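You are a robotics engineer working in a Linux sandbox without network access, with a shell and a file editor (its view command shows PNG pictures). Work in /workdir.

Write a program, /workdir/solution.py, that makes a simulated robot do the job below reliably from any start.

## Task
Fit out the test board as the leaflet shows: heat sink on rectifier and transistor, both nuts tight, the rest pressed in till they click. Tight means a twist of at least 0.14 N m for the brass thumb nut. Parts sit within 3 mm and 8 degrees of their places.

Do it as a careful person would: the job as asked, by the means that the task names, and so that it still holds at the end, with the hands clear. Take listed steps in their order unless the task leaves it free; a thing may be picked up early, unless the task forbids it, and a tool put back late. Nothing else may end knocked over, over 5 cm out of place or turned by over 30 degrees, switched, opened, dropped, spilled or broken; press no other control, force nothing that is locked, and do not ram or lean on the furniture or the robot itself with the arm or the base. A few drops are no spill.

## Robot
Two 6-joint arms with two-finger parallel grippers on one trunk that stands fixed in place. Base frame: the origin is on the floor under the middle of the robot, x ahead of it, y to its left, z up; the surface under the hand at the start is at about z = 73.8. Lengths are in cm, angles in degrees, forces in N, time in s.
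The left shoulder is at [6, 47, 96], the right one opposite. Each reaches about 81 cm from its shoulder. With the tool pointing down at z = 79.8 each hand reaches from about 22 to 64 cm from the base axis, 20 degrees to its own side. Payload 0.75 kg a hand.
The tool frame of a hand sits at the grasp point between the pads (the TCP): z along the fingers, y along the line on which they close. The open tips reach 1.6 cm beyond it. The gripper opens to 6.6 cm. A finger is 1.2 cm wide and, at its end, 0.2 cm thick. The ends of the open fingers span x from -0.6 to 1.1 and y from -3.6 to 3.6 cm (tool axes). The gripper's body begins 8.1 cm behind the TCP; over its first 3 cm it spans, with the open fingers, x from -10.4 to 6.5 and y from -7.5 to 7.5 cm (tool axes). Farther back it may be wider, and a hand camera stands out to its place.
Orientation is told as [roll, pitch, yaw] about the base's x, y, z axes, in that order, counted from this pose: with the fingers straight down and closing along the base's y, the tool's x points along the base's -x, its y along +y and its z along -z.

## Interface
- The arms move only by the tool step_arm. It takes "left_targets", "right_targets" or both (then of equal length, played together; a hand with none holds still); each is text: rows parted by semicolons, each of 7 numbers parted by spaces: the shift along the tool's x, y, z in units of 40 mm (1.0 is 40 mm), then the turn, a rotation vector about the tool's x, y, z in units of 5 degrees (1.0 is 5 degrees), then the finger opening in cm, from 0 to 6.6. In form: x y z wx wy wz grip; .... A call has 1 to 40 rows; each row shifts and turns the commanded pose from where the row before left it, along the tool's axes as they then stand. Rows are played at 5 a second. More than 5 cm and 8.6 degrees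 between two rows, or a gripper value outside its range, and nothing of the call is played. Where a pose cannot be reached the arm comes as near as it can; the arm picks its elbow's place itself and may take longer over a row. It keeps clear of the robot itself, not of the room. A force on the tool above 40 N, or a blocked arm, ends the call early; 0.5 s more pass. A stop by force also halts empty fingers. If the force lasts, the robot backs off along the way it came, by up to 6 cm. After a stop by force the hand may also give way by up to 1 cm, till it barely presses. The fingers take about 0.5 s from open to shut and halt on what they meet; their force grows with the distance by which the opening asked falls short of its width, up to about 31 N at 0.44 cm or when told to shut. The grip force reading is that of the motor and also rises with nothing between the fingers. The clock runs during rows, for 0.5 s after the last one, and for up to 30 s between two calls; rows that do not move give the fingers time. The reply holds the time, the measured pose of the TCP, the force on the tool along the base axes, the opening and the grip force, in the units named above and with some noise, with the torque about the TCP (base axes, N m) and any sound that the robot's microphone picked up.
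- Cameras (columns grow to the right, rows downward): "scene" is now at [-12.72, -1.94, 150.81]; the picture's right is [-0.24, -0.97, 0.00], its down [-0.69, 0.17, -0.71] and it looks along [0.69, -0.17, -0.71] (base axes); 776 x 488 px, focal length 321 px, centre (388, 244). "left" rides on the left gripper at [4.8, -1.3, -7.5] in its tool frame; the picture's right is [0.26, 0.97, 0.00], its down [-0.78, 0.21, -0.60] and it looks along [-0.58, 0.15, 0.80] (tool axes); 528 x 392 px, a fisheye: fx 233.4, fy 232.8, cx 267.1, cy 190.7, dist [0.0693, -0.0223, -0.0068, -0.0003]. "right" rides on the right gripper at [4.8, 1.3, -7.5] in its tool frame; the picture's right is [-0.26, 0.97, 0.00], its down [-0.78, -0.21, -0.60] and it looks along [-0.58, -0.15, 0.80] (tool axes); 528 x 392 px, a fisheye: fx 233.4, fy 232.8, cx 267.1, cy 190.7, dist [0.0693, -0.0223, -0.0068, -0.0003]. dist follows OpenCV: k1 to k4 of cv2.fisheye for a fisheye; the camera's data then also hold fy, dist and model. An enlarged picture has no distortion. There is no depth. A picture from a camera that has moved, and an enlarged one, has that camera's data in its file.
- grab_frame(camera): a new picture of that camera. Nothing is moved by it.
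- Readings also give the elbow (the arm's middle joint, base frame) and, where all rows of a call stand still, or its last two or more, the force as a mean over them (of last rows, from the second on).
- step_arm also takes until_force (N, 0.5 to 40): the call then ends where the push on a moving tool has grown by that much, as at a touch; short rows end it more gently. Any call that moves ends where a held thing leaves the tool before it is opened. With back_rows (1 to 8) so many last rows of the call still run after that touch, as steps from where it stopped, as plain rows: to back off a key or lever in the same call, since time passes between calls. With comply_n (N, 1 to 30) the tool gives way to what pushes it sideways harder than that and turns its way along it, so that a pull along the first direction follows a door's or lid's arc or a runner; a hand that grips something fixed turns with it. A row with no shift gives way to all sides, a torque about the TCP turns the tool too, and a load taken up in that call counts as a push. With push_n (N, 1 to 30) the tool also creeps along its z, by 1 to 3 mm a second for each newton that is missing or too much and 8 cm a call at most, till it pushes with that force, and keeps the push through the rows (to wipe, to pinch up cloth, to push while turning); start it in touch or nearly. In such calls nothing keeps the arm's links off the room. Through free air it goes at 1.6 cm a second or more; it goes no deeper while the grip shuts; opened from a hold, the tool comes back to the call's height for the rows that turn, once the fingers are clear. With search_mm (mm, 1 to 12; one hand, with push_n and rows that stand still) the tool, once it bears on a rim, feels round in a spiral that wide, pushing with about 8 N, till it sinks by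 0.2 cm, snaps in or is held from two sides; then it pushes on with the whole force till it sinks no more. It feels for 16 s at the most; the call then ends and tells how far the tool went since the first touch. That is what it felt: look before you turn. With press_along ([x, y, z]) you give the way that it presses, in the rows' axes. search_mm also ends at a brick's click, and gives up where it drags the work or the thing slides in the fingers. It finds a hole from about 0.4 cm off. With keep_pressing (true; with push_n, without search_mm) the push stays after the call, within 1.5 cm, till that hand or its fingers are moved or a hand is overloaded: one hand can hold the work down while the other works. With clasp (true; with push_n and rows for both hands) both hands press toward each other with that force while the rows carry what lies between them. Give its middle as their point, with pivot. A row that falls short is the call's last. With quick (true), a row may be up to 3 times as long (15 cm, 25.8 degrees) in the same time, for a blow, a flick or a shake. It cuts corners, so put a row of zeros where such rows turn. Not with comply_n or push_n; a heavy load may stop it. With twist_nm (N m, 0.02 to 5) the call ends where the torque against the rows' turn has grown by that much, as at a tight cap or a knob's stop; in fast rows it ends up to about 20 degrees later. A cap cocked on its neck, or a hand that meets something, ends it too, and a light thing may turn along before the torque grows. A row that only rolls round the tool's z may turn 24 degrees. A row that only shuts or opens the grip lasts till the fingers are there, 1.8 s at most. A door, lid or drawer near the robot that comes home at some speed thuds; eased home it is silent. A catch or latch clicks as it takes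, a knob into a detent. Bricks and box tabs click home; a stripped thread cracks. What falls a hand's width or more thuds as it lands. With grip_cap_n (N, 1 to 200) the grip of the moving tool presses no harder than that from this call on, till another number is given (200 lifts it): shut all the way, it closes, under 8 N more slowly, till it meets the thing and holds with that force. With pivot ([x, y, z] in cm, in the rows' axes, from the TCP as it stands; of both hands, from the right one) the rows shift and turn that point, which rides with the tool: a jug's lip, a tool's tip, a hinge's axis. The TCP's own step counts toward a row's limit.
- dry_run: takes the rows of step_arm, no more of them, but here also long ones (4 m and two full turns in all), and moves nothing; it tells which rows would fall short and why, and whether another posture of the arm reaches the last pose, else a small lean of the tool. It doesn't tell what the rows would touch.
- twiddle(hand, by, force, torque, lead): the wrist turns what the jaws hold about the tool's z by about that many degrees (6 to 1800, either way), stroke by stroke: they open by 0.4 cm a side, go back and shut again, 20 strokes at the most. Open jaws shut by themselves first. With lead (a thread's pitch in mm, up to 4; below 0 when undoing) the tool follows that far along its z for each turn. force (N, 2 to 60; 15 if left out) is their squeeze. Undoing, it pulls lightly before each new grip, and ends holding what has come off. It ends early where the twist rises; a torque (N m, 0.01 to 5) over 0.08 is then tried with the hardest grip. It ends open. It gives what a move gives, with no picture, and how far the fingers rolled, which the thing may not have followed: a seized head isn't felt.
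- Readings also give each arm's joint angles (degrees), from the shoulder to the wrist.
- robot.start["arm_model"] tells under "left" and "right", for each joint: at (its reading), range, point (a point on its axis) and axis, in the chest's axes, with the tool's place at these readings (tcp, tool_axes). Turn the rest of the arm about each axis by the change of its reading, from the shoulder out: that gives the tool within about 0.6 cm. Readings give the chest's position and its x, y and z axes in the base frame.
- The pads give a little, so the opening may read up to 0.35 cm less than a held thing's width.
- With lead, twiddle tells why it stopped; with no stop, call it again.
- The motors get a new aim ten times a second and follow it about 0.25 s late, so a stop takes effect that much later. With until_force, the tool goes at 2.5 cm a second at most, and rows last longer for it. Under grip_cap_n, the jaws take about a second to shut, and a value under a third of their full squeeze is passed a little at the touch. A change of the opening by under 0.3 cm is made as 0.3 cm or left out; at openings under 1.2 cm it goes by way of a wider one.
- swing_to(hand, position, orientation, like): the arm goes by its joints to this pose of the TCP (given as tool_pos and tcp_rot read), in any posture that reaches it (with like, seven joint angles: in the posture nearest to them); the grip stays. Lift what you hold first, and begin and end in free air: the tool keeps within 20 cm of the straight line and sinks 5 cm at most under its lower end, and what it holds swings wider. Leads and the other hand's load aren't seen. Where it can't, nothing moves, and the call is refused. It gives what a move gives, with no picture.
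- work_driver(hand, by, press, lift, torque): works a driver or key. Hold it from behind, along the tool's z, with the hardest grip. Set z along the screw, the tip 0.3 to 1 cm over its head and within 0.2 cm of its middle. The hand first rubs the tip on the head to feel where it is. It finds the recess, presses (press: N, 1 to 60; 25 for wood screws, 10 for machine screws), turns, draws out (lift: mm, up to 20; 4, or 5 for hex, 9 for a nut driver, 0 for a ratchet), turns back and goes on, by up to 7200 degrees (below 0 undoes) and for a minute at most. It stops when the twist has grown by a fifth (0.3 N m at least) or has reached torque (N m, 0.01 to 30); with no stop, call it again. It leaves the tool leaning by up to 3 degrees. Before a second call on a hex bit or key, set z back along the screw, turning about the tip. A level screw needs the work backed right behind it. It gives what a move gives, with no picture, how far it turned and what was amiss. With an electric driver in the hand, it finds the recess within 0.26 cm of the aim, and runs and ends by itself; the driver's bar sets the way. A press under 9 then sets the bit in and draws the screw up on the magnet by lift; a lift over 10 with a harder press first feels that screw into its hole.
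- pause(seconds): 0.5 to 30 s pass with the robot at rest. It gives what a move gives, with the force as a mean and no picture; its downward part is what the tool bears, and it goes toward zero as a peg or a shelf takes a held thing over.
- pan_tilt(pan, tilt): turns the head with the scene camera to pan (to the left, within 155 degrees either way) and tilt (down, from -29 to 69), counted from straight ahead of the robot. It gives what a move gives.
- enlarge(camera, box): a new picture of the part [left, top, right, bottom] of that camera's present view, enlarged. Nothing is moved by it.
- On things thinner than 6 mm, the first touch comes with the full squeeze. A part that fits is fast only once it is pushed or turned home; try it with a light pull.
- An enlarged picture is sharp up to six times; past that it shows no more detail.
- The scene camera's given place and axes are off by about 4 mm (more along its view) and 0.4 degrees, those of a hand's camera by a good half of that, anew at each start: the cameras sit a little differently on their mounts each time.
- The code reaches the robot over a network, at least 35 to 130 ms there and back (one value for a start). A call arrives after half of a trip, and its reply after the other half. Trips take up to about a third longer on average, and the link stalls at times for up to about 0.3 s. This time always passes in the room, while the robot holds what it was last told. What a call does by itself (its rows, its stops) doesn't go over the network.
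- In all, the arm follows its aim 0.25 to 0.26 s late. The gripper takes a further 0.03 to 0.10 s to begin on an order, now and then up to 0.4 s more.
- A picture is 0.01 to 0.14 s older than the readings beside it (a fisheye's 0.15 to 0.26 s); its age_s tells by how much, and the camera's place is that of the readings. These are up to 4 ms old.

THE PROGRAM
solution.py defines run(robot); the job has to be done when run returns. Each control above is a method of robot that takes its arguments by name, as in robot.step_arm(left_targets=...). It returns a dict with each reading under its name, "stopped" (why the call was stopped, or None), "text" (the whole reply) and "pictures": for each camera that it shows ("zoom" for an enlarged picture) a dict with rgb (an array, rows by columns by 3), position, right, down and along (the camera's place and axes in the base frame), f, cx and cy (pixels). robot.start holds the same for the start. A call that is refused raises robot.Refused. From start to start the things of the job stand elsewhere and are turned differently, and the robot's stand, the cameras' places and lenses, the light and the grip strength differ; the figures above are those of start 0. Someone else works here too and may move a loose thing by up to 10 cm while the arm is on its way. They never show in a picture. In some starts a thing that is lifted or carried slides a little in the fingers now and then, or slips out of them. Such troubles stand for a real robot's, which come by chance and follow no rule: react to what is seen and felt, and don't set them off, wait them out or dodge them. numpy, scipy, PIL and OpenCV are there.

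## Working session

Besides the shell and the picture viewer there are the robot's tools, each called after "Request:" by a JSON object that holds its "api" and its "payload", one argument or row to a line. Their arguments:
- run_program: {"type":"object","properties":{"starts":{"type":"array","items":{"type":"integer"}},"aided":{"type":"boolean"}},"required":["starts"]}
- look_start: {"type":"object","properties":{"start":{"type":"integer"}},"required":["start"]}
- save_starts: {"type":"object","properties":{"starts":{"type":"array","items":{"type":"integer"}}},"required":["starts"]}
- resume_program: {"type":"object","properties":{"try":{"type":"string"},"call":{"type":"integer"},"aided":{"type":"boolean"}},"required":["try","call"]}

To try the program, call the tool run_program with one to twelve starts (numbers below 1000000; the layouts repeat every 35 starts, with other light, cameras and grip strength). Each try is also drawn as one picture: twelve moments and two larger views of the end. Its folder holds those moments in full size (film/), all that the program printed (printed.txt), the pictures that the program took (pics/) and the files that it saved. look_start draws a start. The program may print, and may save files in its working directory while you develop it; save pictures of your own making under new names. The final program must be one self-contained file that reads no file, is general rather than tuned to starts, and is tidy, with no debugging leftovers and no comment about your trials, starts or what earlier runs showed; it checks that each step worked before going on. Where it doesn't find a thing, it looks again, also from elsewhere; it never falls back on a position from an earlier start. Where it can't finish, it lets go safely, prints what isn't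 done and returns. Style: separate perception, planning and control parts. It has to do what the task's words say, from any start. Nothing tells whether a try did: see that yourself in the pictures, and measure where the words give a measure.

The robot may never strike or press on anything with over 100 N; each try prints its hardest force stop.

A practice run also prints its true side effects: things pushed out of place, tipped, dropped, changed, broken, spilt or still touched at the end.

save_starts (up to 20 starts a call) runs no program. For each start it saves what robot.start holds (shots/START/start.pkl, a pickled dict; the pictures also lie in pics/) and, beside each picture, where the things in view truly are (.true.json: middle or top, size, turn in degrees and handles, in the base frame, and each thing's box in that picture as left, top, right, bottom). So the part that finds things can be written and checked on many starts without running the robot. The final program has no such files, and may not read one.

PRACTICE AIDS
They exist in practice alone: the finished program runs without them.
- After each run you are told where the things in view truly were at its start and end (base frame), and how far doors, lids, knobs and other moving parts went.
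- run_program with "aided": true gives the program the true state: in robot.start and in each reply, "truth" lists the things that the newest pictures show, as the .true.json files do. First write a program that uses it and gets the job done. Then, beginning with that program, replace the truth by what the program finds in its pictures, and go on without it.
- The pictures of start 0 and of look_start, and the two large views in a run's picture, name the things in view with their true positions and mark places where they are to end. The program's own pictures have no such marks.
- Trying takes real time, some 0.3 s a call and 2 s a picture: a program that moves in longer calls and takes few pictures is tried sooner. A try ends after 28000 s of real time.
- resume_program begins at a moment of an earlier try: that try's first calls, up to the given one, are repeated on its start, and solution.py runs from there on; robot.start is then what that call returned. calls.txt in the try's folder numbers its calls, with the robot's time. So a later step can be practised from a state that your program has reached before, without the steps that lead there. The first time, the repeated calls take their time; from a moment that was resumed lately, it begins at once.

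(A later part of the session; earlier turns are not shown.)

Request:
{"api": "run_program", "payload": {
  "starts": [8,2,9,6,7,1,4,11,12,18],
  "aided": true
}}

```text
start 8: the program ran to its end; ended at 2700 s after 1041 calls; force stops 0; side effects: none; picture: runs/042_start8/film.png
truly, at the start (base frame, cm): bridge rectifier middle [57.7, -44.1, 74.3], turned 108.0 degrees; power transistor middle [39.1, 2.9, 74.4], turned 175.0 degrees; long heat sink middle [47.0, -7.7, 75.0], turned -91.0 degrees; choke coil middle [50.7, -20.7, 74.7], turned 126.0 degrees; black box capacitor middle [44.1, -34.8, 74.6], turned -10.0 degrees; black box capacitor middle [55.9, 9.6, 74.6], turned 116.0 degrees; grey box capacitor middle [43.4, -27.8, 74.9], turned 162.0 degrees; small transformer middle [43.4, -41.7, 75.1], turned 52.0 degrees; yellow box capacitor middle [55.9, 22.9, 74.4], turned 141.0 degrees; plug-in relay middle [43.6, -17.9, 74.8], turned 51.0 degrees; blue can capacitor middle [46.7, 3.0, 74.6], turned 60.0 degrees; blue can capacitor middle [49.5, -26.8, 74.6], turned -91.0 degrees; purple can capacitor middle [47.2, 14.0, 74.4], turned 85.0 degrees; fuse carrier middle [48.1, -39.6, 74.4], turned 92.0 degrees; control card middle [54.7, -32.2, 74.2], turned -26.0 degrees; round buzzer middle [55.9, -20.8, 74.5], turned -122.0 degrees
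truly, at the end (base frame, cm): bridge rectifier middle [64.3, 0.6, 76.2], turned 90.0 degrees; power transistor middle [64.3, -3.8, 76.1], turned 90.0 degrees; long heat sink middle [64.4, -1.8, 78.0], turned -90.0 degrees; choke coil middle [64.3, -12.8, 77.5], turned 90.0 degrees; black box capacitor middle [59.5, -2.4, 76.9], turned 90.0 degrees; black box capacitor middle [59.5, 2.8, 76.9], turned 90.0 degrees; grey box capacitor middle [59.5, -7.8, 77.1], turned 90.0 degrees; small transformer middle [59.5, -13.0, 76.9], turned -90.0 degrees; yellow box capacitor middle [55.5, 3.2, 76.6], turned 91.0 degrees; plug-in relay middle [55.5, -1.4, 76.6], turned 90.0 degrees; blue can capacitor middle [55.5, -5.8, 76.9], turned -146.0 degrees; blue can capacitor middle [55.5, -9.5, 76.9], turned 158.0 degrees; purple can capacitor middle [55.5, -13.2, 76.6], turned -101.0 degrees; fuse carrier middle [52.1, 2.8, 76.5], turned -90.0 degrees; control card middle [52.1, -3.8, 77.3], turned 90.0 degrees; round buzzer middle [52.1, -10.8, 76.3], turned -39.0 degrees
Trouble: the blue can isn't where it was seen
checked True

start 2: the program ran to its end; ended at 3364 s after 1317 calls; force stops 0; side effects: none; picture: runs/042_start2/film.png
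truly, at the start (base frame, cm): bridge rectifier middle [53.3, -15.2, 74.4], turned -22.0 degrees; power transistor middle [56.1, 18.7, 74.4], turned 55.0 degrees; long heat sink middle [43.4, 1.7, 75.0], turned -92.0 degrees; choke coil middle [46.9, -29.6, 74.7], turned 81.0 degrees; black box capacitor middle [45.0, -9.3, 74.6], turned -147.0 degrees; black box capacitor middle [50.1, 19.1, 74.6], turned -174.0 degrees; grey box capacitor middle [39.4, -20.2, 74.9], turned 69.0 degrees; small transformer middle [55.8, -40.9, 74.8], turned 51.0 degrees; yellow box capacitor middle [47.7, 12.7, 74.4], turned 16.0 degrees; plug-in relay middle [62.1, -18.6, 74.8], turned -44.0 degrees; blue can capacitor middle [44.8, 19.9, 74.6], turned 113.0 degrees; blue can capacitor middle [51.5, -46.6, 74.3], turned -150.0 degrees; purple can capacitor middle [44.9, 25.1, 74.4], turned 133.0 degrees; fuse carrier middle [44.0, -37.8, 74.4], turned 123.0 degrees; control card middle [48.6, -22.4, 74.2], turned -1.0 degrees; brass thumb nut middle [40.2, 21.2, 74.4], turned -153.0 degrees
truly, at the end (base frame, cm): bridge rectifier middle [64.3, 5.6, 76.2], turned 180.0 degrees; power transistor middle [64.3, 1.2, 76.1], turned 90.0 degrees; long heat sink middle [64.3, 3.2, 78.0], turned -89.0 degrees; choke coil middle [64.3, -7.8, 77.5], turned 90.0 degrees; black box capacitor middle [59.5, 2.6, 76.9], turned 90.0 degrees; black box capacitor middle [59.5, 7.8, 76.9], turned 90.0 degrees; grey box capacitor middle [59.5, -2.8, 77.1], turned 90.0 degrees; small transformer middle [59.5, -8.0, 76.9], turned 90.0 degrees; yellow box capacitor middle [55.5, 8.2, 76.6], turned 90.0 degrees; plug-in relay middle [55.5, 3.6, 76.6], turned 90.0 degrees; blue can capacitor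 middle [55.5, -0.8, 76.9], turned 166.0 degrees; blue can capacitor middle [55.5, -4.5, 76.9], turned -167.0 degrees; purple can capacitor middle [55.5, -8.2, 76.6], turned 162.0 degrees; fuse carrier middle [52.1, 7.8, 76.5], turned -90.0 degrees; control card middle [52.1, 1.2, 77.3], turned -90.0 degrees; round buzzer middle [52.1, -5.8, 76.3], turned 95.0 degrees
Trouble: the rectifier isn't where it was seen
Trouble: the right arm stopped: stopped in row 2 (right hand): the held thing left the tool; the commanded pose is now the measured one
Trouble: the fingers closed to 0.0 cm on the nut
checked True

start 9: the program ran to its end; ended at 3066 s after 1285 calls; force stops 0; side effects: none; picture: runs/042_start9/film.png
truly, at the start (base frame, cm): bridge rectifier middle [53.1, -11.5, 74.4], turned 53.0 degrees; power transistor middle [46.7, 14.5, 74.4], turned -148.0 degrees; long heat sink middle [46.3, 1.6, 75.0], turned -96.0 degrees; choke coil middle [42.7, -16.4, 74.7], turned 63.0 degrees; black box capacitor middle [51.3, -28.9, 74.6], turned 137.0 degrees; black box capacitor middle [51.5, 20.4, 74.6], turned -13.0 degrees; grey box capacitor middle [39.3, -32.9, 74.9], turned 169.0 degrees; small transformer middle [48.8, -23.6, 75.1], turned -37.0 degrees; yellow box capacitor middle [48.2, 27.5, 74.4], turned 15.0 degrees; plug-in relay middle [62.3, -11.0, 74.8], turned -49.0 degrees; blue can capacitor middle [39.8, 1.5, 74.6], turned 180.0 degrees; blue can capacitor middle [53.7, -22.0, 74.6], turned 78.0 degrees; purple can capacitor middle [41.0, 11.8, 74.4], turned 158.0 degrees; fuse carrier middle [45.3, -9.7, 74.4], turned 106.0 degrees; control card middle [52.2, -38.1, 73.9], turned -111.0 degrees; round buzzer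 middle [43.8, -35.6, 74.2], turned 4.0 degrees
truly, at the end (base frame, cm): bridge rectifier middle [64.3, 10.6, 76.2], turned 90.0 degrees; power transistor middle [64.3, 6.2, 76.1], turned 90.0 degrees; long heat sink middle [64.3, 8.2, 78.0], turned -90.0 degrees; choke coil middle [64.3, -2.8, 77.5], turned 90.0 degrees; black box capacitor middle [59.5, 7.6, 76.9], turned 90.0 degrees; black box capacitor middle [59.5, 12.8, 76.9], turned 90.0 degrees; grey box capacitor middle [59.5, 2.2, 77.1], turned 90.0 degrees; small transformer middle [59.5, -3.0, 76.9], turned -90.0 degrees; yellow box capacitor middle [55.5, 13.2, 76.6], turned 89.0 degrees; plug-in relay middle [55.5, 8.6, 76.6], turned 90.0 degrees; blue can capacitor middle [55.5, 4.2, 76.9], turned 175.0 degrees; blue can capacitor middle [55.5, 0.5, 76.9], turned -122.0 degrees; purple can capacitor middle [55.5, -3.2, 76.6], turned -116.0 degrees; fuse carrier middle [52.1, 12.8, 76.5], turned 90.0 degrees; control card middle [52.1, 6.2, 77.3], turned -90.0 degrees; round buzzer middle [52.1, -0.8, 76.3], turned -31.0 degrees
Trouble: the grey capacitor isn't where it was seen
checked True

start 6: the program ran to its end; ended at 2715 s after 1103 calls; force stops 0; side effects: none; picture: runs/042_start6/film.png
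truly, at the start (base frame, cm): bridge rectifier middle [38.6, -25.2, 74.4], turned -2.0 degrees; power transistor middle [49.9, 29.3, 74.4], turned -48.0 degrees; long heat sink middle [39.6, 4.4, 75.0], turned -73.0 degrees; choke coil middle [52.1, -32.7, 74.7], turned 106.0 degrees; black box capacitor middle [44.1, -21.4, 74.6], turned 152.0 degrees; black box capacitor middle [33.8, 22.7, 74.6], turned -45.0 degrees; grey box capacitor middle [37.1, -9.9, 74.9], turned -160.0 degrees; small transformer middle [43.6, -10.8, 75.1], turned -86.0 degrees; yellow box capacitor middle [40.5, 15.3, 74.4], turned -149.0 degrees; plug-in relay middle [42.5, -5.6, 74.8], turned 37.0 degrees; blue can capacitor middle [43.8, 27.7, 74.6], turned 139.0 degrees; blue can capacitor middle [40.0, -39.8, 74.3], turned 131.0 degrees; purple can capacitor middle [48.8, 17.9, 74.4], turned -92.0 degrees; fuse carrier middle [33.6, -20.3, 74.4], turned -44.0 degrees; control card middle [57.2, -17.0, 74.2], turned 77.0 degrees; round buzzer middle [54.7, -39.2, 74.2], turned 23.0 degrees
truly, at the end (base frame, cm): bridge rectifier middle [59.3, 10.6, 76.2], turned 0.0 degrees; power transistor middle [59.3, 6.2, 76.2], turned 90.0 degrees; long heat sink middle [59.4, 8.1, 78.0], turned -90.0 degrees; choke coil middle [59.3, -2.8, 77.5], turned 90.0 degrees; black box capacitor middle [54.5, 7.6, 76.9], turned 90.0 degrees; black box capacitor middle [54.5, 12.8, 76.9], turned 90.0 degrees; grey box capacitor middle [54.5, 2.2, 77.1], turned 90.0 degrees; small transformer middle [54.5, -3.0, 76.9], turned -91.0 degrees; yellow box capacitor middle [50.5, 13.2, 76.6], turned 90.0 degrees; plug-in relay middle [50.5, 8.6, 76.6], turned 90.0 degrees; blue can capacitor middle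 [50.5, 4.2, 76.9], turned -164.0 degrees; blue can capacitor middle [50.5, 0.5, 76.9], turned -165.0 degrees; purple can capacitor middle [50.5, -3.2, 76.6], turned 167.0 degrees; fuse carrier middle [47.1, 12.8, 76.5], turned 90.0 degrees; control card middle [47.1, 6.2, 77.3], turned -90.0 degrees; round buzzer middle [47.1, -0.8, 76.3], turned -34.0 degrees
Trouble: the fingers don't find the nut on its stud
A stroke on the nut ended early: the right arm stopped: stopped in row 15 (right hand): the held thing left the tool; the commanded pose is now the measured one
A stroke on the nut ended early: the right arm stopped: stopped in row 16 (right hand): the held thing left the tool; the commanded pose is now the measured one
A stroke on the nut ended early: the right arm stopped: stopped in row 16 (right hand): the held thing left the tool; the commanded pose is now the measured one
A stroke on the nut ended early: the right arm stopped: stopped in row 16 (right hand): the held thing left the tool; the commanded pose is now the measured one
A stroke on the nut ended early: the right arm stopped: stopped in row 16 (right hand): the held thing left the tool; the commanded pose is now the measured one
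Trouble: the right arm stopped: stopped in row 9 (right hand): the held thing left the tool; the commanded pose is now the measured one
checked True

start 7: the program ran to its end; ended at 1923 s after 799 calls; force stops 0; side effects: none; picture: runs/042_start7/film.png
truly, at the start (base frame, cm): bridge rectifier middle [29.7, 5.2, 74.4], turned -61.0 degrees; power transistor middle [32.0, 33.3, 74.4], turned -170.0 degrees; long heat sink middle [27.2, 17.5, 75.0], turned -89.0 degrees; choke coil middle [45.3, -27.7, 74.4], turned -55.0 degrees; black box capacitor middle [24.9, -17.0, 74.6], turned 4.0 degrees; black box capacitor middle [30.2, 40.7, 74.6], turned -133.0 degrees; grey box capacitor middle [27.6, -30.0, 74.6], turned 155.0 degrees; small transformer middle [31.7, -17.3, 75.1], turned 53.0 degrees; yellow box capacitor middle [24.4, 30.3, 74.4], turned 165.0 degrees; plug-in relay middle [39.8, -16.5, 74.8], turned -66.0 degrees; blue can capacitor middle [40.9, 28.5, 74.6], turned -82.0 degrees; blue can capacitor middle [39.3, 0.9, 74.6], turned -35.0 degrees; purple can capacitor middle [32.5, 19.7, 74.4], turned -61.0 degrees; fuse carrier middle [34.4, -0.1, 74.4], turned 85.0 degrees; control card middle [29.7, -5.5, 74.2], turned 10.0 degrees; round buzzer middle [33.7, -10.2, 74.5], turned -66.0 degrees
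truly, at the end (base frame, cm): bridge rectifier middle [49.3, 20.6, 76.2], turned -180.0 degrees; power transistor middle [49.3, 16.2, 76.2], turned 90.0 degrees; long heat sink middle [49.4, 18.2, 78.0], turned 90.0 degrees; choke coil middle [49.3, 7.2, 77.5], turned 90.0 degrees; black box capacitor middle [44.5, 17.6, 76.9], turned 90.0 degrees; black box capacitor middle [44.5, 22.8, 76.9], turned 90.0 degrees; grey box capacitor middle [44.5, 12.2, 77.1], turned 90.0 degrees; small transformer middle [44.5, 7.0, 76.9], turned -90.0 degrees; yellow box capacitor middle [40.5, 23.2, 76.6], turned 90.0 degrees; plug-in relay middle [40.5, 18.6, 76.6], turned -90.0 degrees; blue can capacitor middle [40.5, 14.2, 76.9], turned 92.0 degrees; blue can capacitor middle [40.5, 10.5, 76.9], turned 161.0 degrees; purple can capacitor middle [40.5, 6.8, 76.6], turned -64.0 degrees; fuse carrier middle [34.4, -0.1, 74.4], turned 85.0 degrees; control card middle [29.7, -5.5, 74.2], turned 10.0 degrees; round buzzer middle [37.1, 9.2, 76.3], turned -169.0 degrees
Trouble: the fingers didn't get down around the grey capacitor
Trouble: the right arm stopped: out of reach, approached as far as the arm can: row 6 (row 6: the arm would meet the robot's body; short by 0.4 cm and 0.0 degrees)
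Trouble: the right arm stopped: out of reach, approached as far as the arm can: row 6 (row 6: the arm would meet the robot's body; short by 0.4 cm and 0.0 degrees)
Trouble: the fingers didn't get down around the buzzer
Trouble: the fingers didn't get down around the control card
end

start 1: the program ran to its end; ended at 2930 s after 1178 calls; force stops 0; side effects: none; picture: runs/042_start1/film.png
truly, at the start (base frame, cm): bridge rectifier middle [44.0, -16.9, 74.4], turned 145.0 degrees; power transistor middle [33.4, 8.9, 74.4], turned -89.0 degrees; long heat sink middle [38.3, 3.1, 75.0], turned -91.0 degrees; choke coil middle [41.5, -9.3, 74.7], turned -67.0 degrees; black box capacitor middle [39.6, -28.9, 74.6], turned -67.0 degrees; black box capacitor middle [41.7, 23.7, 74.6], turned 173.0 degrees; grey box capacitor middle [43.3, -22.8, 74.9], turned -157.0 degrees; small transformer middle [47.5, -45.4, 74.8], turned 101.0 degrees; yellow box capacitor middle [50.4, 13.8, 74.4], turned 61.0 degrees; plug-in relay middle [53.8, -39.1, 74.7], turned -82.0 degrees; blue can capacitor middle [56.2, 17.7, 74.6], turned 75.0 degrees; blue can capacitor middle [54.9, -19.1, 74.6], turned -172.0 degrees; purple can capacitor middle [39.2, 14.2, 74.4], turned 157.0 degrees; fuse carrier middle [36.8, -21.7, 74.4], turned -7.0 degrees; control card middle [50.9, -34.3, 74.2], turned -2.0 degrees; round buzzer middle [48.5, -30.0, 74.5], turned 154.0 degrees
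truly, at the end (base frame, cm): bridge rectifier middle [59.3, 5.6, 76.2], turned -180.0 degrees; power transistor middle [59.3, 1.2, 76.2], turned -90.0 degrees; long heat sink middle [59.3, 3.1, 78.0], turned -90.0 degrees; choke coil middle [59.3, -7.8, 77.5], turned 90.0 degrees; black box capacitor middle [54.5, 2.6, 76.9], turned 91.0 degrees; black box capacitor middle [54.5, 7.8, 76.9], turned 90.0 degrees; grey box capacitor middle [54.5, -2.8, 77.1], turned 89.0 degrees; small transformer middle [54.5, -8.0, 76.9], turned -90.0 degrees; yellow box capacitor middle [50.5, 8.2, 76.6], turned 90.0 degrees; plug-in relay middle [50.5, 3.6, 76.6], turned 90.0 degrees; blue can capacitor middle [50.5, -0.8, 76.9], turned 99.0 degrees; blue can capacitor middle [50.5, -4.5, 76.9], turned -176.0 degrees; purple can capacitor middle [50.5, -8.2, 76.6], turned -176.0 degrees; fuse carrier middle [47.1, 7.8, 76.5], turned -90.0 degrees; control card middle [47.1, 1.2, 77.3], turned -90.0 degrees; round buzzer middle [47.1, -5.8, 76.3], turned 20.0 degrees
Trouble: the left arm stopped: stopped in row 6 (left hand): the held thing left the tool; the commanded pose is now the measured one
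Trouble: the choke isn't seen in its place
Trouble: the choke didn't click
Trouble: the fingers closed to 2.1 cm on the choke
checked True

start 4: the program ran to its end; ended at 418 s after 153 calls; force stops 0; side effects: none; picture: runs/042_start4/film.png
truly, at the start (base frame, cm): bridge rectifier middle [53.4, -21.8, 74.4], turned -138.0 degrees; power transistor middle [49.4, 30.9, 74.4], turned -62.0 degrees; long heat sink middle [41.6, 2.1, 75.0], turned -85.0 degrees; choke coil middle [54.6, -28.5, 74.7], turned -17.0 degrees; black box capacitor middle [39.8, -32.4, 74.6], turned 48.0 degrees; black box capacitor middle [42.5, 32.8, 74.6], turned 69.0 degrees; grey box capacitor middle [49.8, -15.2, 74.9], turned 178.0 degrees; small transformer middle [54.8, -34.6, 74.8], turned 165.0 degrees; yellow box capacitor middle [37.2, 11.9, 74.4], turned 26.0 degrees; plug-in relay middle [40.9, -12.7, 74.8], turned -96.0 degrees; blue can capacitor middle [40.6, -8.8, 74.6], turned -110.0 degrees; blue can capacitor middle [35.6, -7.0, 74.6], turned 52.0 degrees; purple can capacitor middle [38.1, 27.2, 74.4], turned -14.0 degrees; fuse carrier middle [45.0, -22.5, 74.4], turned -170.0 degrees; control card middle [46.0, -33.7, 74.1], turned 108.0 degrees; round buzzer middle [44.6, -10.0, 74.5], turned -96.0 degrees
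truly, at the end (base frame, cm): bridge rectifier middle [59.3, 10.6, 76.2], turned 180.0 degrees; power transistor middle [49.4, 30.9, 74.4], turned -62.0 degrees; long heat sink middle [41.6, 2.1, 75.0], turned -85.0 degrees; choke coil middle [54.6, -28.5, 74.7], turned -17.0 degrees; black box capacitor middle [39.8, -32.4, 74.6], turned 48.0 degrees; black box capacitor middle [42.5, 32.8, 74.6], turned 69.0 degrees; grey box capacitor middle [49.8, -15.2, 74.9], turned 178.0 degrees; small transformer middle [54.8, -34.6, 74.8], turned 165.0 degrees; yellow box capacitor middle [37.2, 11.9, 74.4], turned 26.0 degrees; plug-in relay middle [40.9, -12.7, 74.8], turned -96.0 degrees; blue can capacitor middle [40.6, -8.8, 74.6], turned -110.0 degrees; blue can capacitor middle [35.6, -7.0, 74.6], turned 52.0 degrees; purple can capacitor middle [38.1, 27.2, 74.4], turned -14.0 degrees; fuse carrier middle [45.0, -22.5, 74.4], turned -170.0 degrees; control card middle [46.0, -33.7, 74.1], turned 108.0 degrees; round buzzer middle [44.6, -10.0, 74.5], turned -96.0 degrees
Trouble: the left arm stopped: stopped in row 5 (left hand): the held thing left the tool; the commanded pose is now the measured one
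Trouble: the fingers closed to 0.0 cm on the rectifier
Trouble: the fingers closed to 0.0 cm on the rectifier
Trouble: the fingers closed to 0.0 cm on the rectifier
Trouble: the fingers closed to 0.0 cm on the rectifier
end

start 11: the program ran to its end; ended at 2089 s after 879 calls; force stops 0; side effects: none; picture: runs/042_start11/film.png
truly, at the start (base frame, cm): bridge rectifier middle [44.7, -28.0, 74.4], turned 34.0 degrees; power transistor middle [32.3, 35.2, 74.4], turned -149.0 degrees; long heat sink middle [35.3, 13.5, 75.0], turned -75.0 degrees; choke coil middle [34.0, 0.1, 74.7], turned -130.0 degrees; black box capacitor middle [49.7, -21.5, 74.6], turned -5.0 degrees; black box capacitor middle [43.0, 24.9, 74.6], turned -135.0 degrees; grey box capacitor middle [44.1, -39.2, 74.6], turned 0.0 degrees; small transformer middle [36.4, -20.6, 75.1], turned 83.0 degrees; yellow box capacitor middle [28.5, 16.6, 74.4], turned -124.0 degrees; plug-in relay middle [40.9, -8.3, 74.8], turned -97.0 degrees; blue can capacitor middle [44.3, 38.7, 74.6], turned -15.0 degrees; blue can capacitor middle [41.0, -3.2, 74.6], turned -11.0 degrees; purple can capacitor middle [40.2, 30.5, 74.4], turned 118.0 degrees; fuse carrier middle [32.0, -10.4, 74.4], turned -38.0 degrees; control card middle [38.2, -26.7, 74.2], turned 163.0 degrees; round buzzer middle [45.4, -14.0, 74.5], turned 37.0 degrees
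truly, at the end (base frame, cm): bridge rectifier middle [54.3, 15.6, 76.2], turned 0.0 degrees; power transistor middle [54.3, 11.2, 76.1], turned 90.0 degrees; long heat sink middle [54.4, 13.3, 78.0], turned 90.0 degrees; choke coil middle [54.3, 2.2, 77.5], turned 90.0 degrees; black box capacitor middle [49.5, 12.6, 76.9], turned 90.0 degrees; black box capacitor middle [49.5, 17.8, 76.9], turned 90.0 degrees; grey box capacitor middle [49.5, 7.2, 77.1], turned 90.0 degrees; small transformer middle [49.5, 2.0, 76.9], turned 90.0 degrees; yellow box capacitor middle [45.5, 18.2, 76.6], turned 90.0 degrees; plug-in relay middle [45.5, 13.6, 76.6], turned -90.0 degrees; blue can capacitor middle [45.5, 9.2, 76.9], turned 100.0 degrees; blue can capacitor middle [45.5, 5.5, 76.9], turned 176.0 degrees; purple can capacitor middle [45.5, 1.8, 76.6], turned 144.0 degrees; fuse carrier middle [42.1, 17.8, 76.5], turned 90.0 degrees; control card middle [42.1, 11.2, 77.3], turned -90.0 degrees; round buzzer middle [42.1, 4.2, 76.3], turned 82.0 degrees
checked True

start 12: the program ran to its end; ended at 2297 s after 858 calls; force stops 0; side effects: none; picture: runs/042_start12/film.png
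truly, at the start (base frame, cm): bridge rectifier middle [41.0, -14.9, 74.4], turned -172.0 degrees; power transistor middle [36.7, 22.9, 74.4], turned -176.0 degrees; long heat sink middle [35.8, 0.9, 75.0], turned -96.0 degrees; choke coil middle [30.0, -19.1, 74.7], turned 130.0 degrees; black box capacitor middle [46.1, -17.3, 74.6], turned 75.0 degrees; black box capacitor middle [34.7, 12.2, 74.6], turned 34.0 degrees; grey box capacitor middle [36.2, -39.1, 74.8], turned -62.0 degrees; small transformer middle [50.6, -27.2, 75.1], turned -9.0 degrees; yellow box capacitor middle [42.9, 24.3, 74.4], turned 131.0 degrees; plug-in relay middle [51.1, -37.4, 74.5], turned -105.0 degrees; blue can capacitor middle [51.7, 27.5, 74.3], turned -61.0 degrees; blue can capacitor middle [28.7, -14.6, 74.6], turned -37.0 degrees; purple can capacitor middle [43.8, 18.7, 74.4], turned 45.0 degrees; fuse carrier middle [45.5, -37.8, 74.4], turned 145.0 degrees; control card middle [37.0, -27.9, 74.2], turned -178.0 degrees; round buzzer middle [38.0, -23.6, 74.5], turned -42.0 degrees
truly, at the end (base frame, cm): bridge rectifier middle [54.3, 5.6, 76.2], turned -90.0 degrees; power transistor middle [54.3, 1.2, 76.1], turned -90.0 degrees; long heat sink middle [54.4, 3.1, 78.0], turned -90.0 degrees; choke coil middle [54.3, -7.8, 77.5], turned 90.0 degrees; black box capacitor middle [49.5, 2.6, 76.9], turned 90.0 degrees; black box capacitor middle [49.5, 7.8, 76.9], turned 90.0 degrees; grey box capacitor middle [49.5, -2.8, 77.1], turned 90.0 degrees; small transformer middle [49.5, -8.0, 76.9], turned 90.0 degrees; yellow box capacitor middle [45.5, 8.2, 76.6], turned 90.0 degrees; plug-in relay middle [45.5, 3.6, 76.6], turned 90.0 degrees; blue can capacitor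 middle [45.5, -0.8, 76.9], turned 168.0 degrees; blue can capacitor middle [45.5, -4.5, 76.9], turned -163.0 degrees; purple can capacitor middle [45.5, -8.2, 76.6], turned 145.0 degrees; fuse carrier middle [42.1, 7.8, 76.5], turned -90.0 degrees; control card middle [42.1, 1.2, 77.3], turned 90.0 degrees; round buzzer middle [42.1, -5.8, 76.3], turned 64.0 degrees
checked True

start 18: the program ran to its end; ended at 1661 s after 696 calls; force stops 0; side effects: none; picture: runs/042_start18/film.png
truly, at the start (base frame, cm): bridge rectifier middle [43.4, -15.8, 74.4], turned 149.0 degrees; power transistor middle [45.4, 38.5, 74.4], turned 118.0 degrees; long heat sink middle [35.5, 20.2, 75.0], turned -82.0 degrees; choke coil middle [33.4, -18.3, 74.7], turned -89.0 degrees; black box capacitor middle [43.8, -32.0, 74.3], turned 83.0 degrees; black box capacitor middle [33.9, 32.3, 74.6], turned -156.0 degrees; grey box capacitor middle [30.0, -28.4, 74.6], turned -41.0 degrees; small transformer middle [38.1, -10.8, 75.1], turned -95.0 degrees; yellow box capacitor middle [33.6, 1.9, 74.4], turned 71.0 degrees; plug-in relay middle [51.3, -24.5, 74.5], turned -13.0 degrees; blue can capacitor middle [31.2, 38.9, 74.6], turned 80.0 degrees; blue can capacitor middle [37.1, -26.7, 74.3], turned 127.0 degrees; purple can capacitor middle [29.6, 18.2, 74.4], turned 66.0 degrees; fuse carrier middle [45.2, 1.5, 74.4], turned 89.0 degrees; control card middle [41.6, -5.7, 74.2], turned 20.0 degrees; round buzzer middle [49.5, -15.2, 74.5], turned -135.0 degrees
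truly, at the end (base frame, cm): bridge rectifier middle [54.3, 20.6, 76.2], turned 90.0 degrees; long heat sink middle [54.4, 18.3, 78.0], turned 90.0 degrees; choke coil middle [54.3, 7.2, 77.5], turned 90.0 degrees; black box capacitor middle [43.8, -32.0, 74.3], turned 83.0 degrees; black box capacitor middle [49.5, 17.6, 76.9], turned 90.0 degrees; grey box capacitor middle [49.5, 12.2, 77.1], turned 90.0 degrees; small transformer middle [49.5, 7.0, 76.9], turned -90.0 degrees; yellow box capacitor middle [33.6, 1.9, 74.4], turned 71.0 degrees; plug-in relay middle [51.3, -24.5, 74.5], turned -13.0 degrees; blue can capacitor middle [31.2, 38.9, 74.6], turned 80.0 degrees; blue can capacitor middle [37.1, -26.7, 74.3], turned 127.0 degrees; purple can capacitor middle [29.6, 18.2, 74.4], turned 66.0 degrees; fuse carrier middle [45.2, 1.5, 74.4], turned 89.0 degrees; control card middle [41.6, -5.7, 74.2], turned 20.0 degrees; round buzzer middle [49.5, -15.2, 74.5], turned -135.0 degrees; brass thumb nut middle [54.3, 23.8, 77.9], turned -77.0 degrees
Trouble: the black capacitor isn't where it was seen
Trouble: the black capacitor isn't where it was seen
Trouble: the black capacitor isn't where it was seen
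Trouble: the black capacitor isn't where it was seen
Trouble: the black capacitor isn't where it was seen
end
```

```bash
cd /workdir && wc -l src/* && ls runs | tail -12 && cat dev/lg.sh && cat dev/x1.py && for s in 7 4 18 8 2 9 6 1; do echo == $s; grep -n MISHAP runs/042_start$s/log.txt | cut -c1-200; done
```

```text
    90 src/a_geom.py
   116 src/b_shape.py
   304 src/c_models.py
   182 src/d_view.py
   117 src/e_kin.py
   121 src/f_rig.py
   238 src/g_find.py
   281 src/g_scene.py
   392 src/h_plan.py
   147 src/j_arm.py
   431 src/k_skills.py
   159 src/m_job.py
  2578 total
041_start5
041_start8
042_start1
042_start11
042_start12
042_start18
042_start2
042_start4
042_start6
042_start7
042_start8
042_start9
# run from to
awk -v a=$2 -v b=${3:-99999} '$1>=a && $1<=b' runs/$1/log.txt | grep -v "seen \|  board \|stroke\|CHECKP" | sed 's/  */ /g; s/\[ /[/g; s/0\.\([0-9][0-9]\)/.\1/g; s/ tilt 0//; s/ sd \[[^]]*\]//' | cut -c1-${4:-140}
def run(robot):
    G.views=[]; G.max_mishaps=4
    if 35<=start_no()<350: Worker.tighten_nuts=lambda s:setattr(s,'nuts_tight',True)
    try:
        job=begin(robot); job.build(); print('checked',job.checked)
    except Enough as e: print('end',e)
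    checkpoint(job,G.views)
== 7
279:475 MISHAP the fingers didn't get down around the grey capacitor ['advance', 'bring', 'pick']
328:511 MISHAP the right arm stopped: out of reach, approached as far as the arm can: row 6 (row 6: the arm would meet the robot's body; short by 0.4 cm and 0.0 degrees) ['advance', 'bring', 'pick', '
355:525 MISHAP the right arm stopped: out of reach, approached as far as the arm can: row 6 (row 6: the arm would meet the robot's body; short by 0.4 cm and 0.0 degrees) ['advance', 'bring', 'pick', '
570:758 MISHAP the fingers didn't get down around the buzzer ['advance', 'bring', 'pick']
619:799 MISHAP the fingers didn't get down around the control card ['advance', 'bring', 'pick']
== 4
48:77 MISHAP the left arm stopped: stopped in row 5 (left hand): the held thing left the tool; the commanded pose is now the measured one ['advance', 'bring', 'lay', 'release', 'rise', 'follow', '_pla
80:98 MISHAP the fingers closed to 0.0 cm on the rectifier ['advance', 'bring', 'pick']
112:116 MISHAP the fingers closed to 0.0 cm on the rectifier ['advance', 'bring', 'pick']
144:134 MISHAP the fingers closed to 0.0 cm on the rectifier ['advance', 'bring', 'pick']
179:153 MISHAP the fingers closed to 0.0 cm on the rectifier ['advance', 'bring', 'pick']
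== 18
363:590 MISHAP the black capacitor isn't where it was seen ['advance', 'bring', 'inspect', '_examine', 'examine']
392:610 MISHAP the black capacitor isn't where it was seen ['advance', 'bring', 'inspect', '_examine', 'examine']
422:642 MISHAP the black capacitor isn't where it was seen ['advance', 'bring', 'inspect', '_examine', 'examine']
451:668 MISHAP the black capacitor isn't where it was seen ['advance', 'bring', 'inspect', '_examine', 'examine']
482:696 MISHAP the black capacitor isn't where it was seen ['advance', 'bring', 'inspect', '_examine', 'examine']
== 8
487:861 MISHAP the blue can isn't where it was seen ['advance', 'bring', 'inspect', '_examine', 'examine']
== 2
50:71 MISHAP the rectifier isn't where it was seen ['advance', 'bring', 'pick', '_examine', 'examine']
167:184 MISHAP the right arm stopped: stopped in row 2 (right hand): the held thing left the tool; the commanded pose is now the measured one ['advance', 'bring', 'pick', 'set_fingers', '_play2', 'pla
195:202 MISHAP the fingers closed to 0.0 cm on the nut ['advance', 'bring', 'pick']
== 9
358:821 MISHAP the grey capacitor isn't where it was seen ['advance', 'bring', 'pick', '_examine', 'examine']
== 6
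198:368 MISHAP the fingers don't find the nut on its stud ['advance', 'tighten_nuts', 'run_down', 'stroke']
351:704 MISHAP the right arm stopped: stopped in row 9 (right hand): the held thing left the tool; the commanded pose is now the measured one ['advance', 'bring', 'click', 'set_in', 'feel_way_in', 'ca
== 1
96:122 MISHAP the left arm stopped: stopped in row 6 (left hand): the held thing left the tool; the commanded pose is now the measured one ['advance', 'bring', 'lay', 'set_in', 'feel_way_in', 'carry',
398:684 MISHAP the choke isn't seen in its place ['advance', 'bring', 'click', 'check_seat']
460:746 MISHAP the choke didn't click ['advance', 'bring', 'click']
494:766 MISHAP the fingers closed to 2.1 cm on the choke ['advance', 'bring', 'pick']
```

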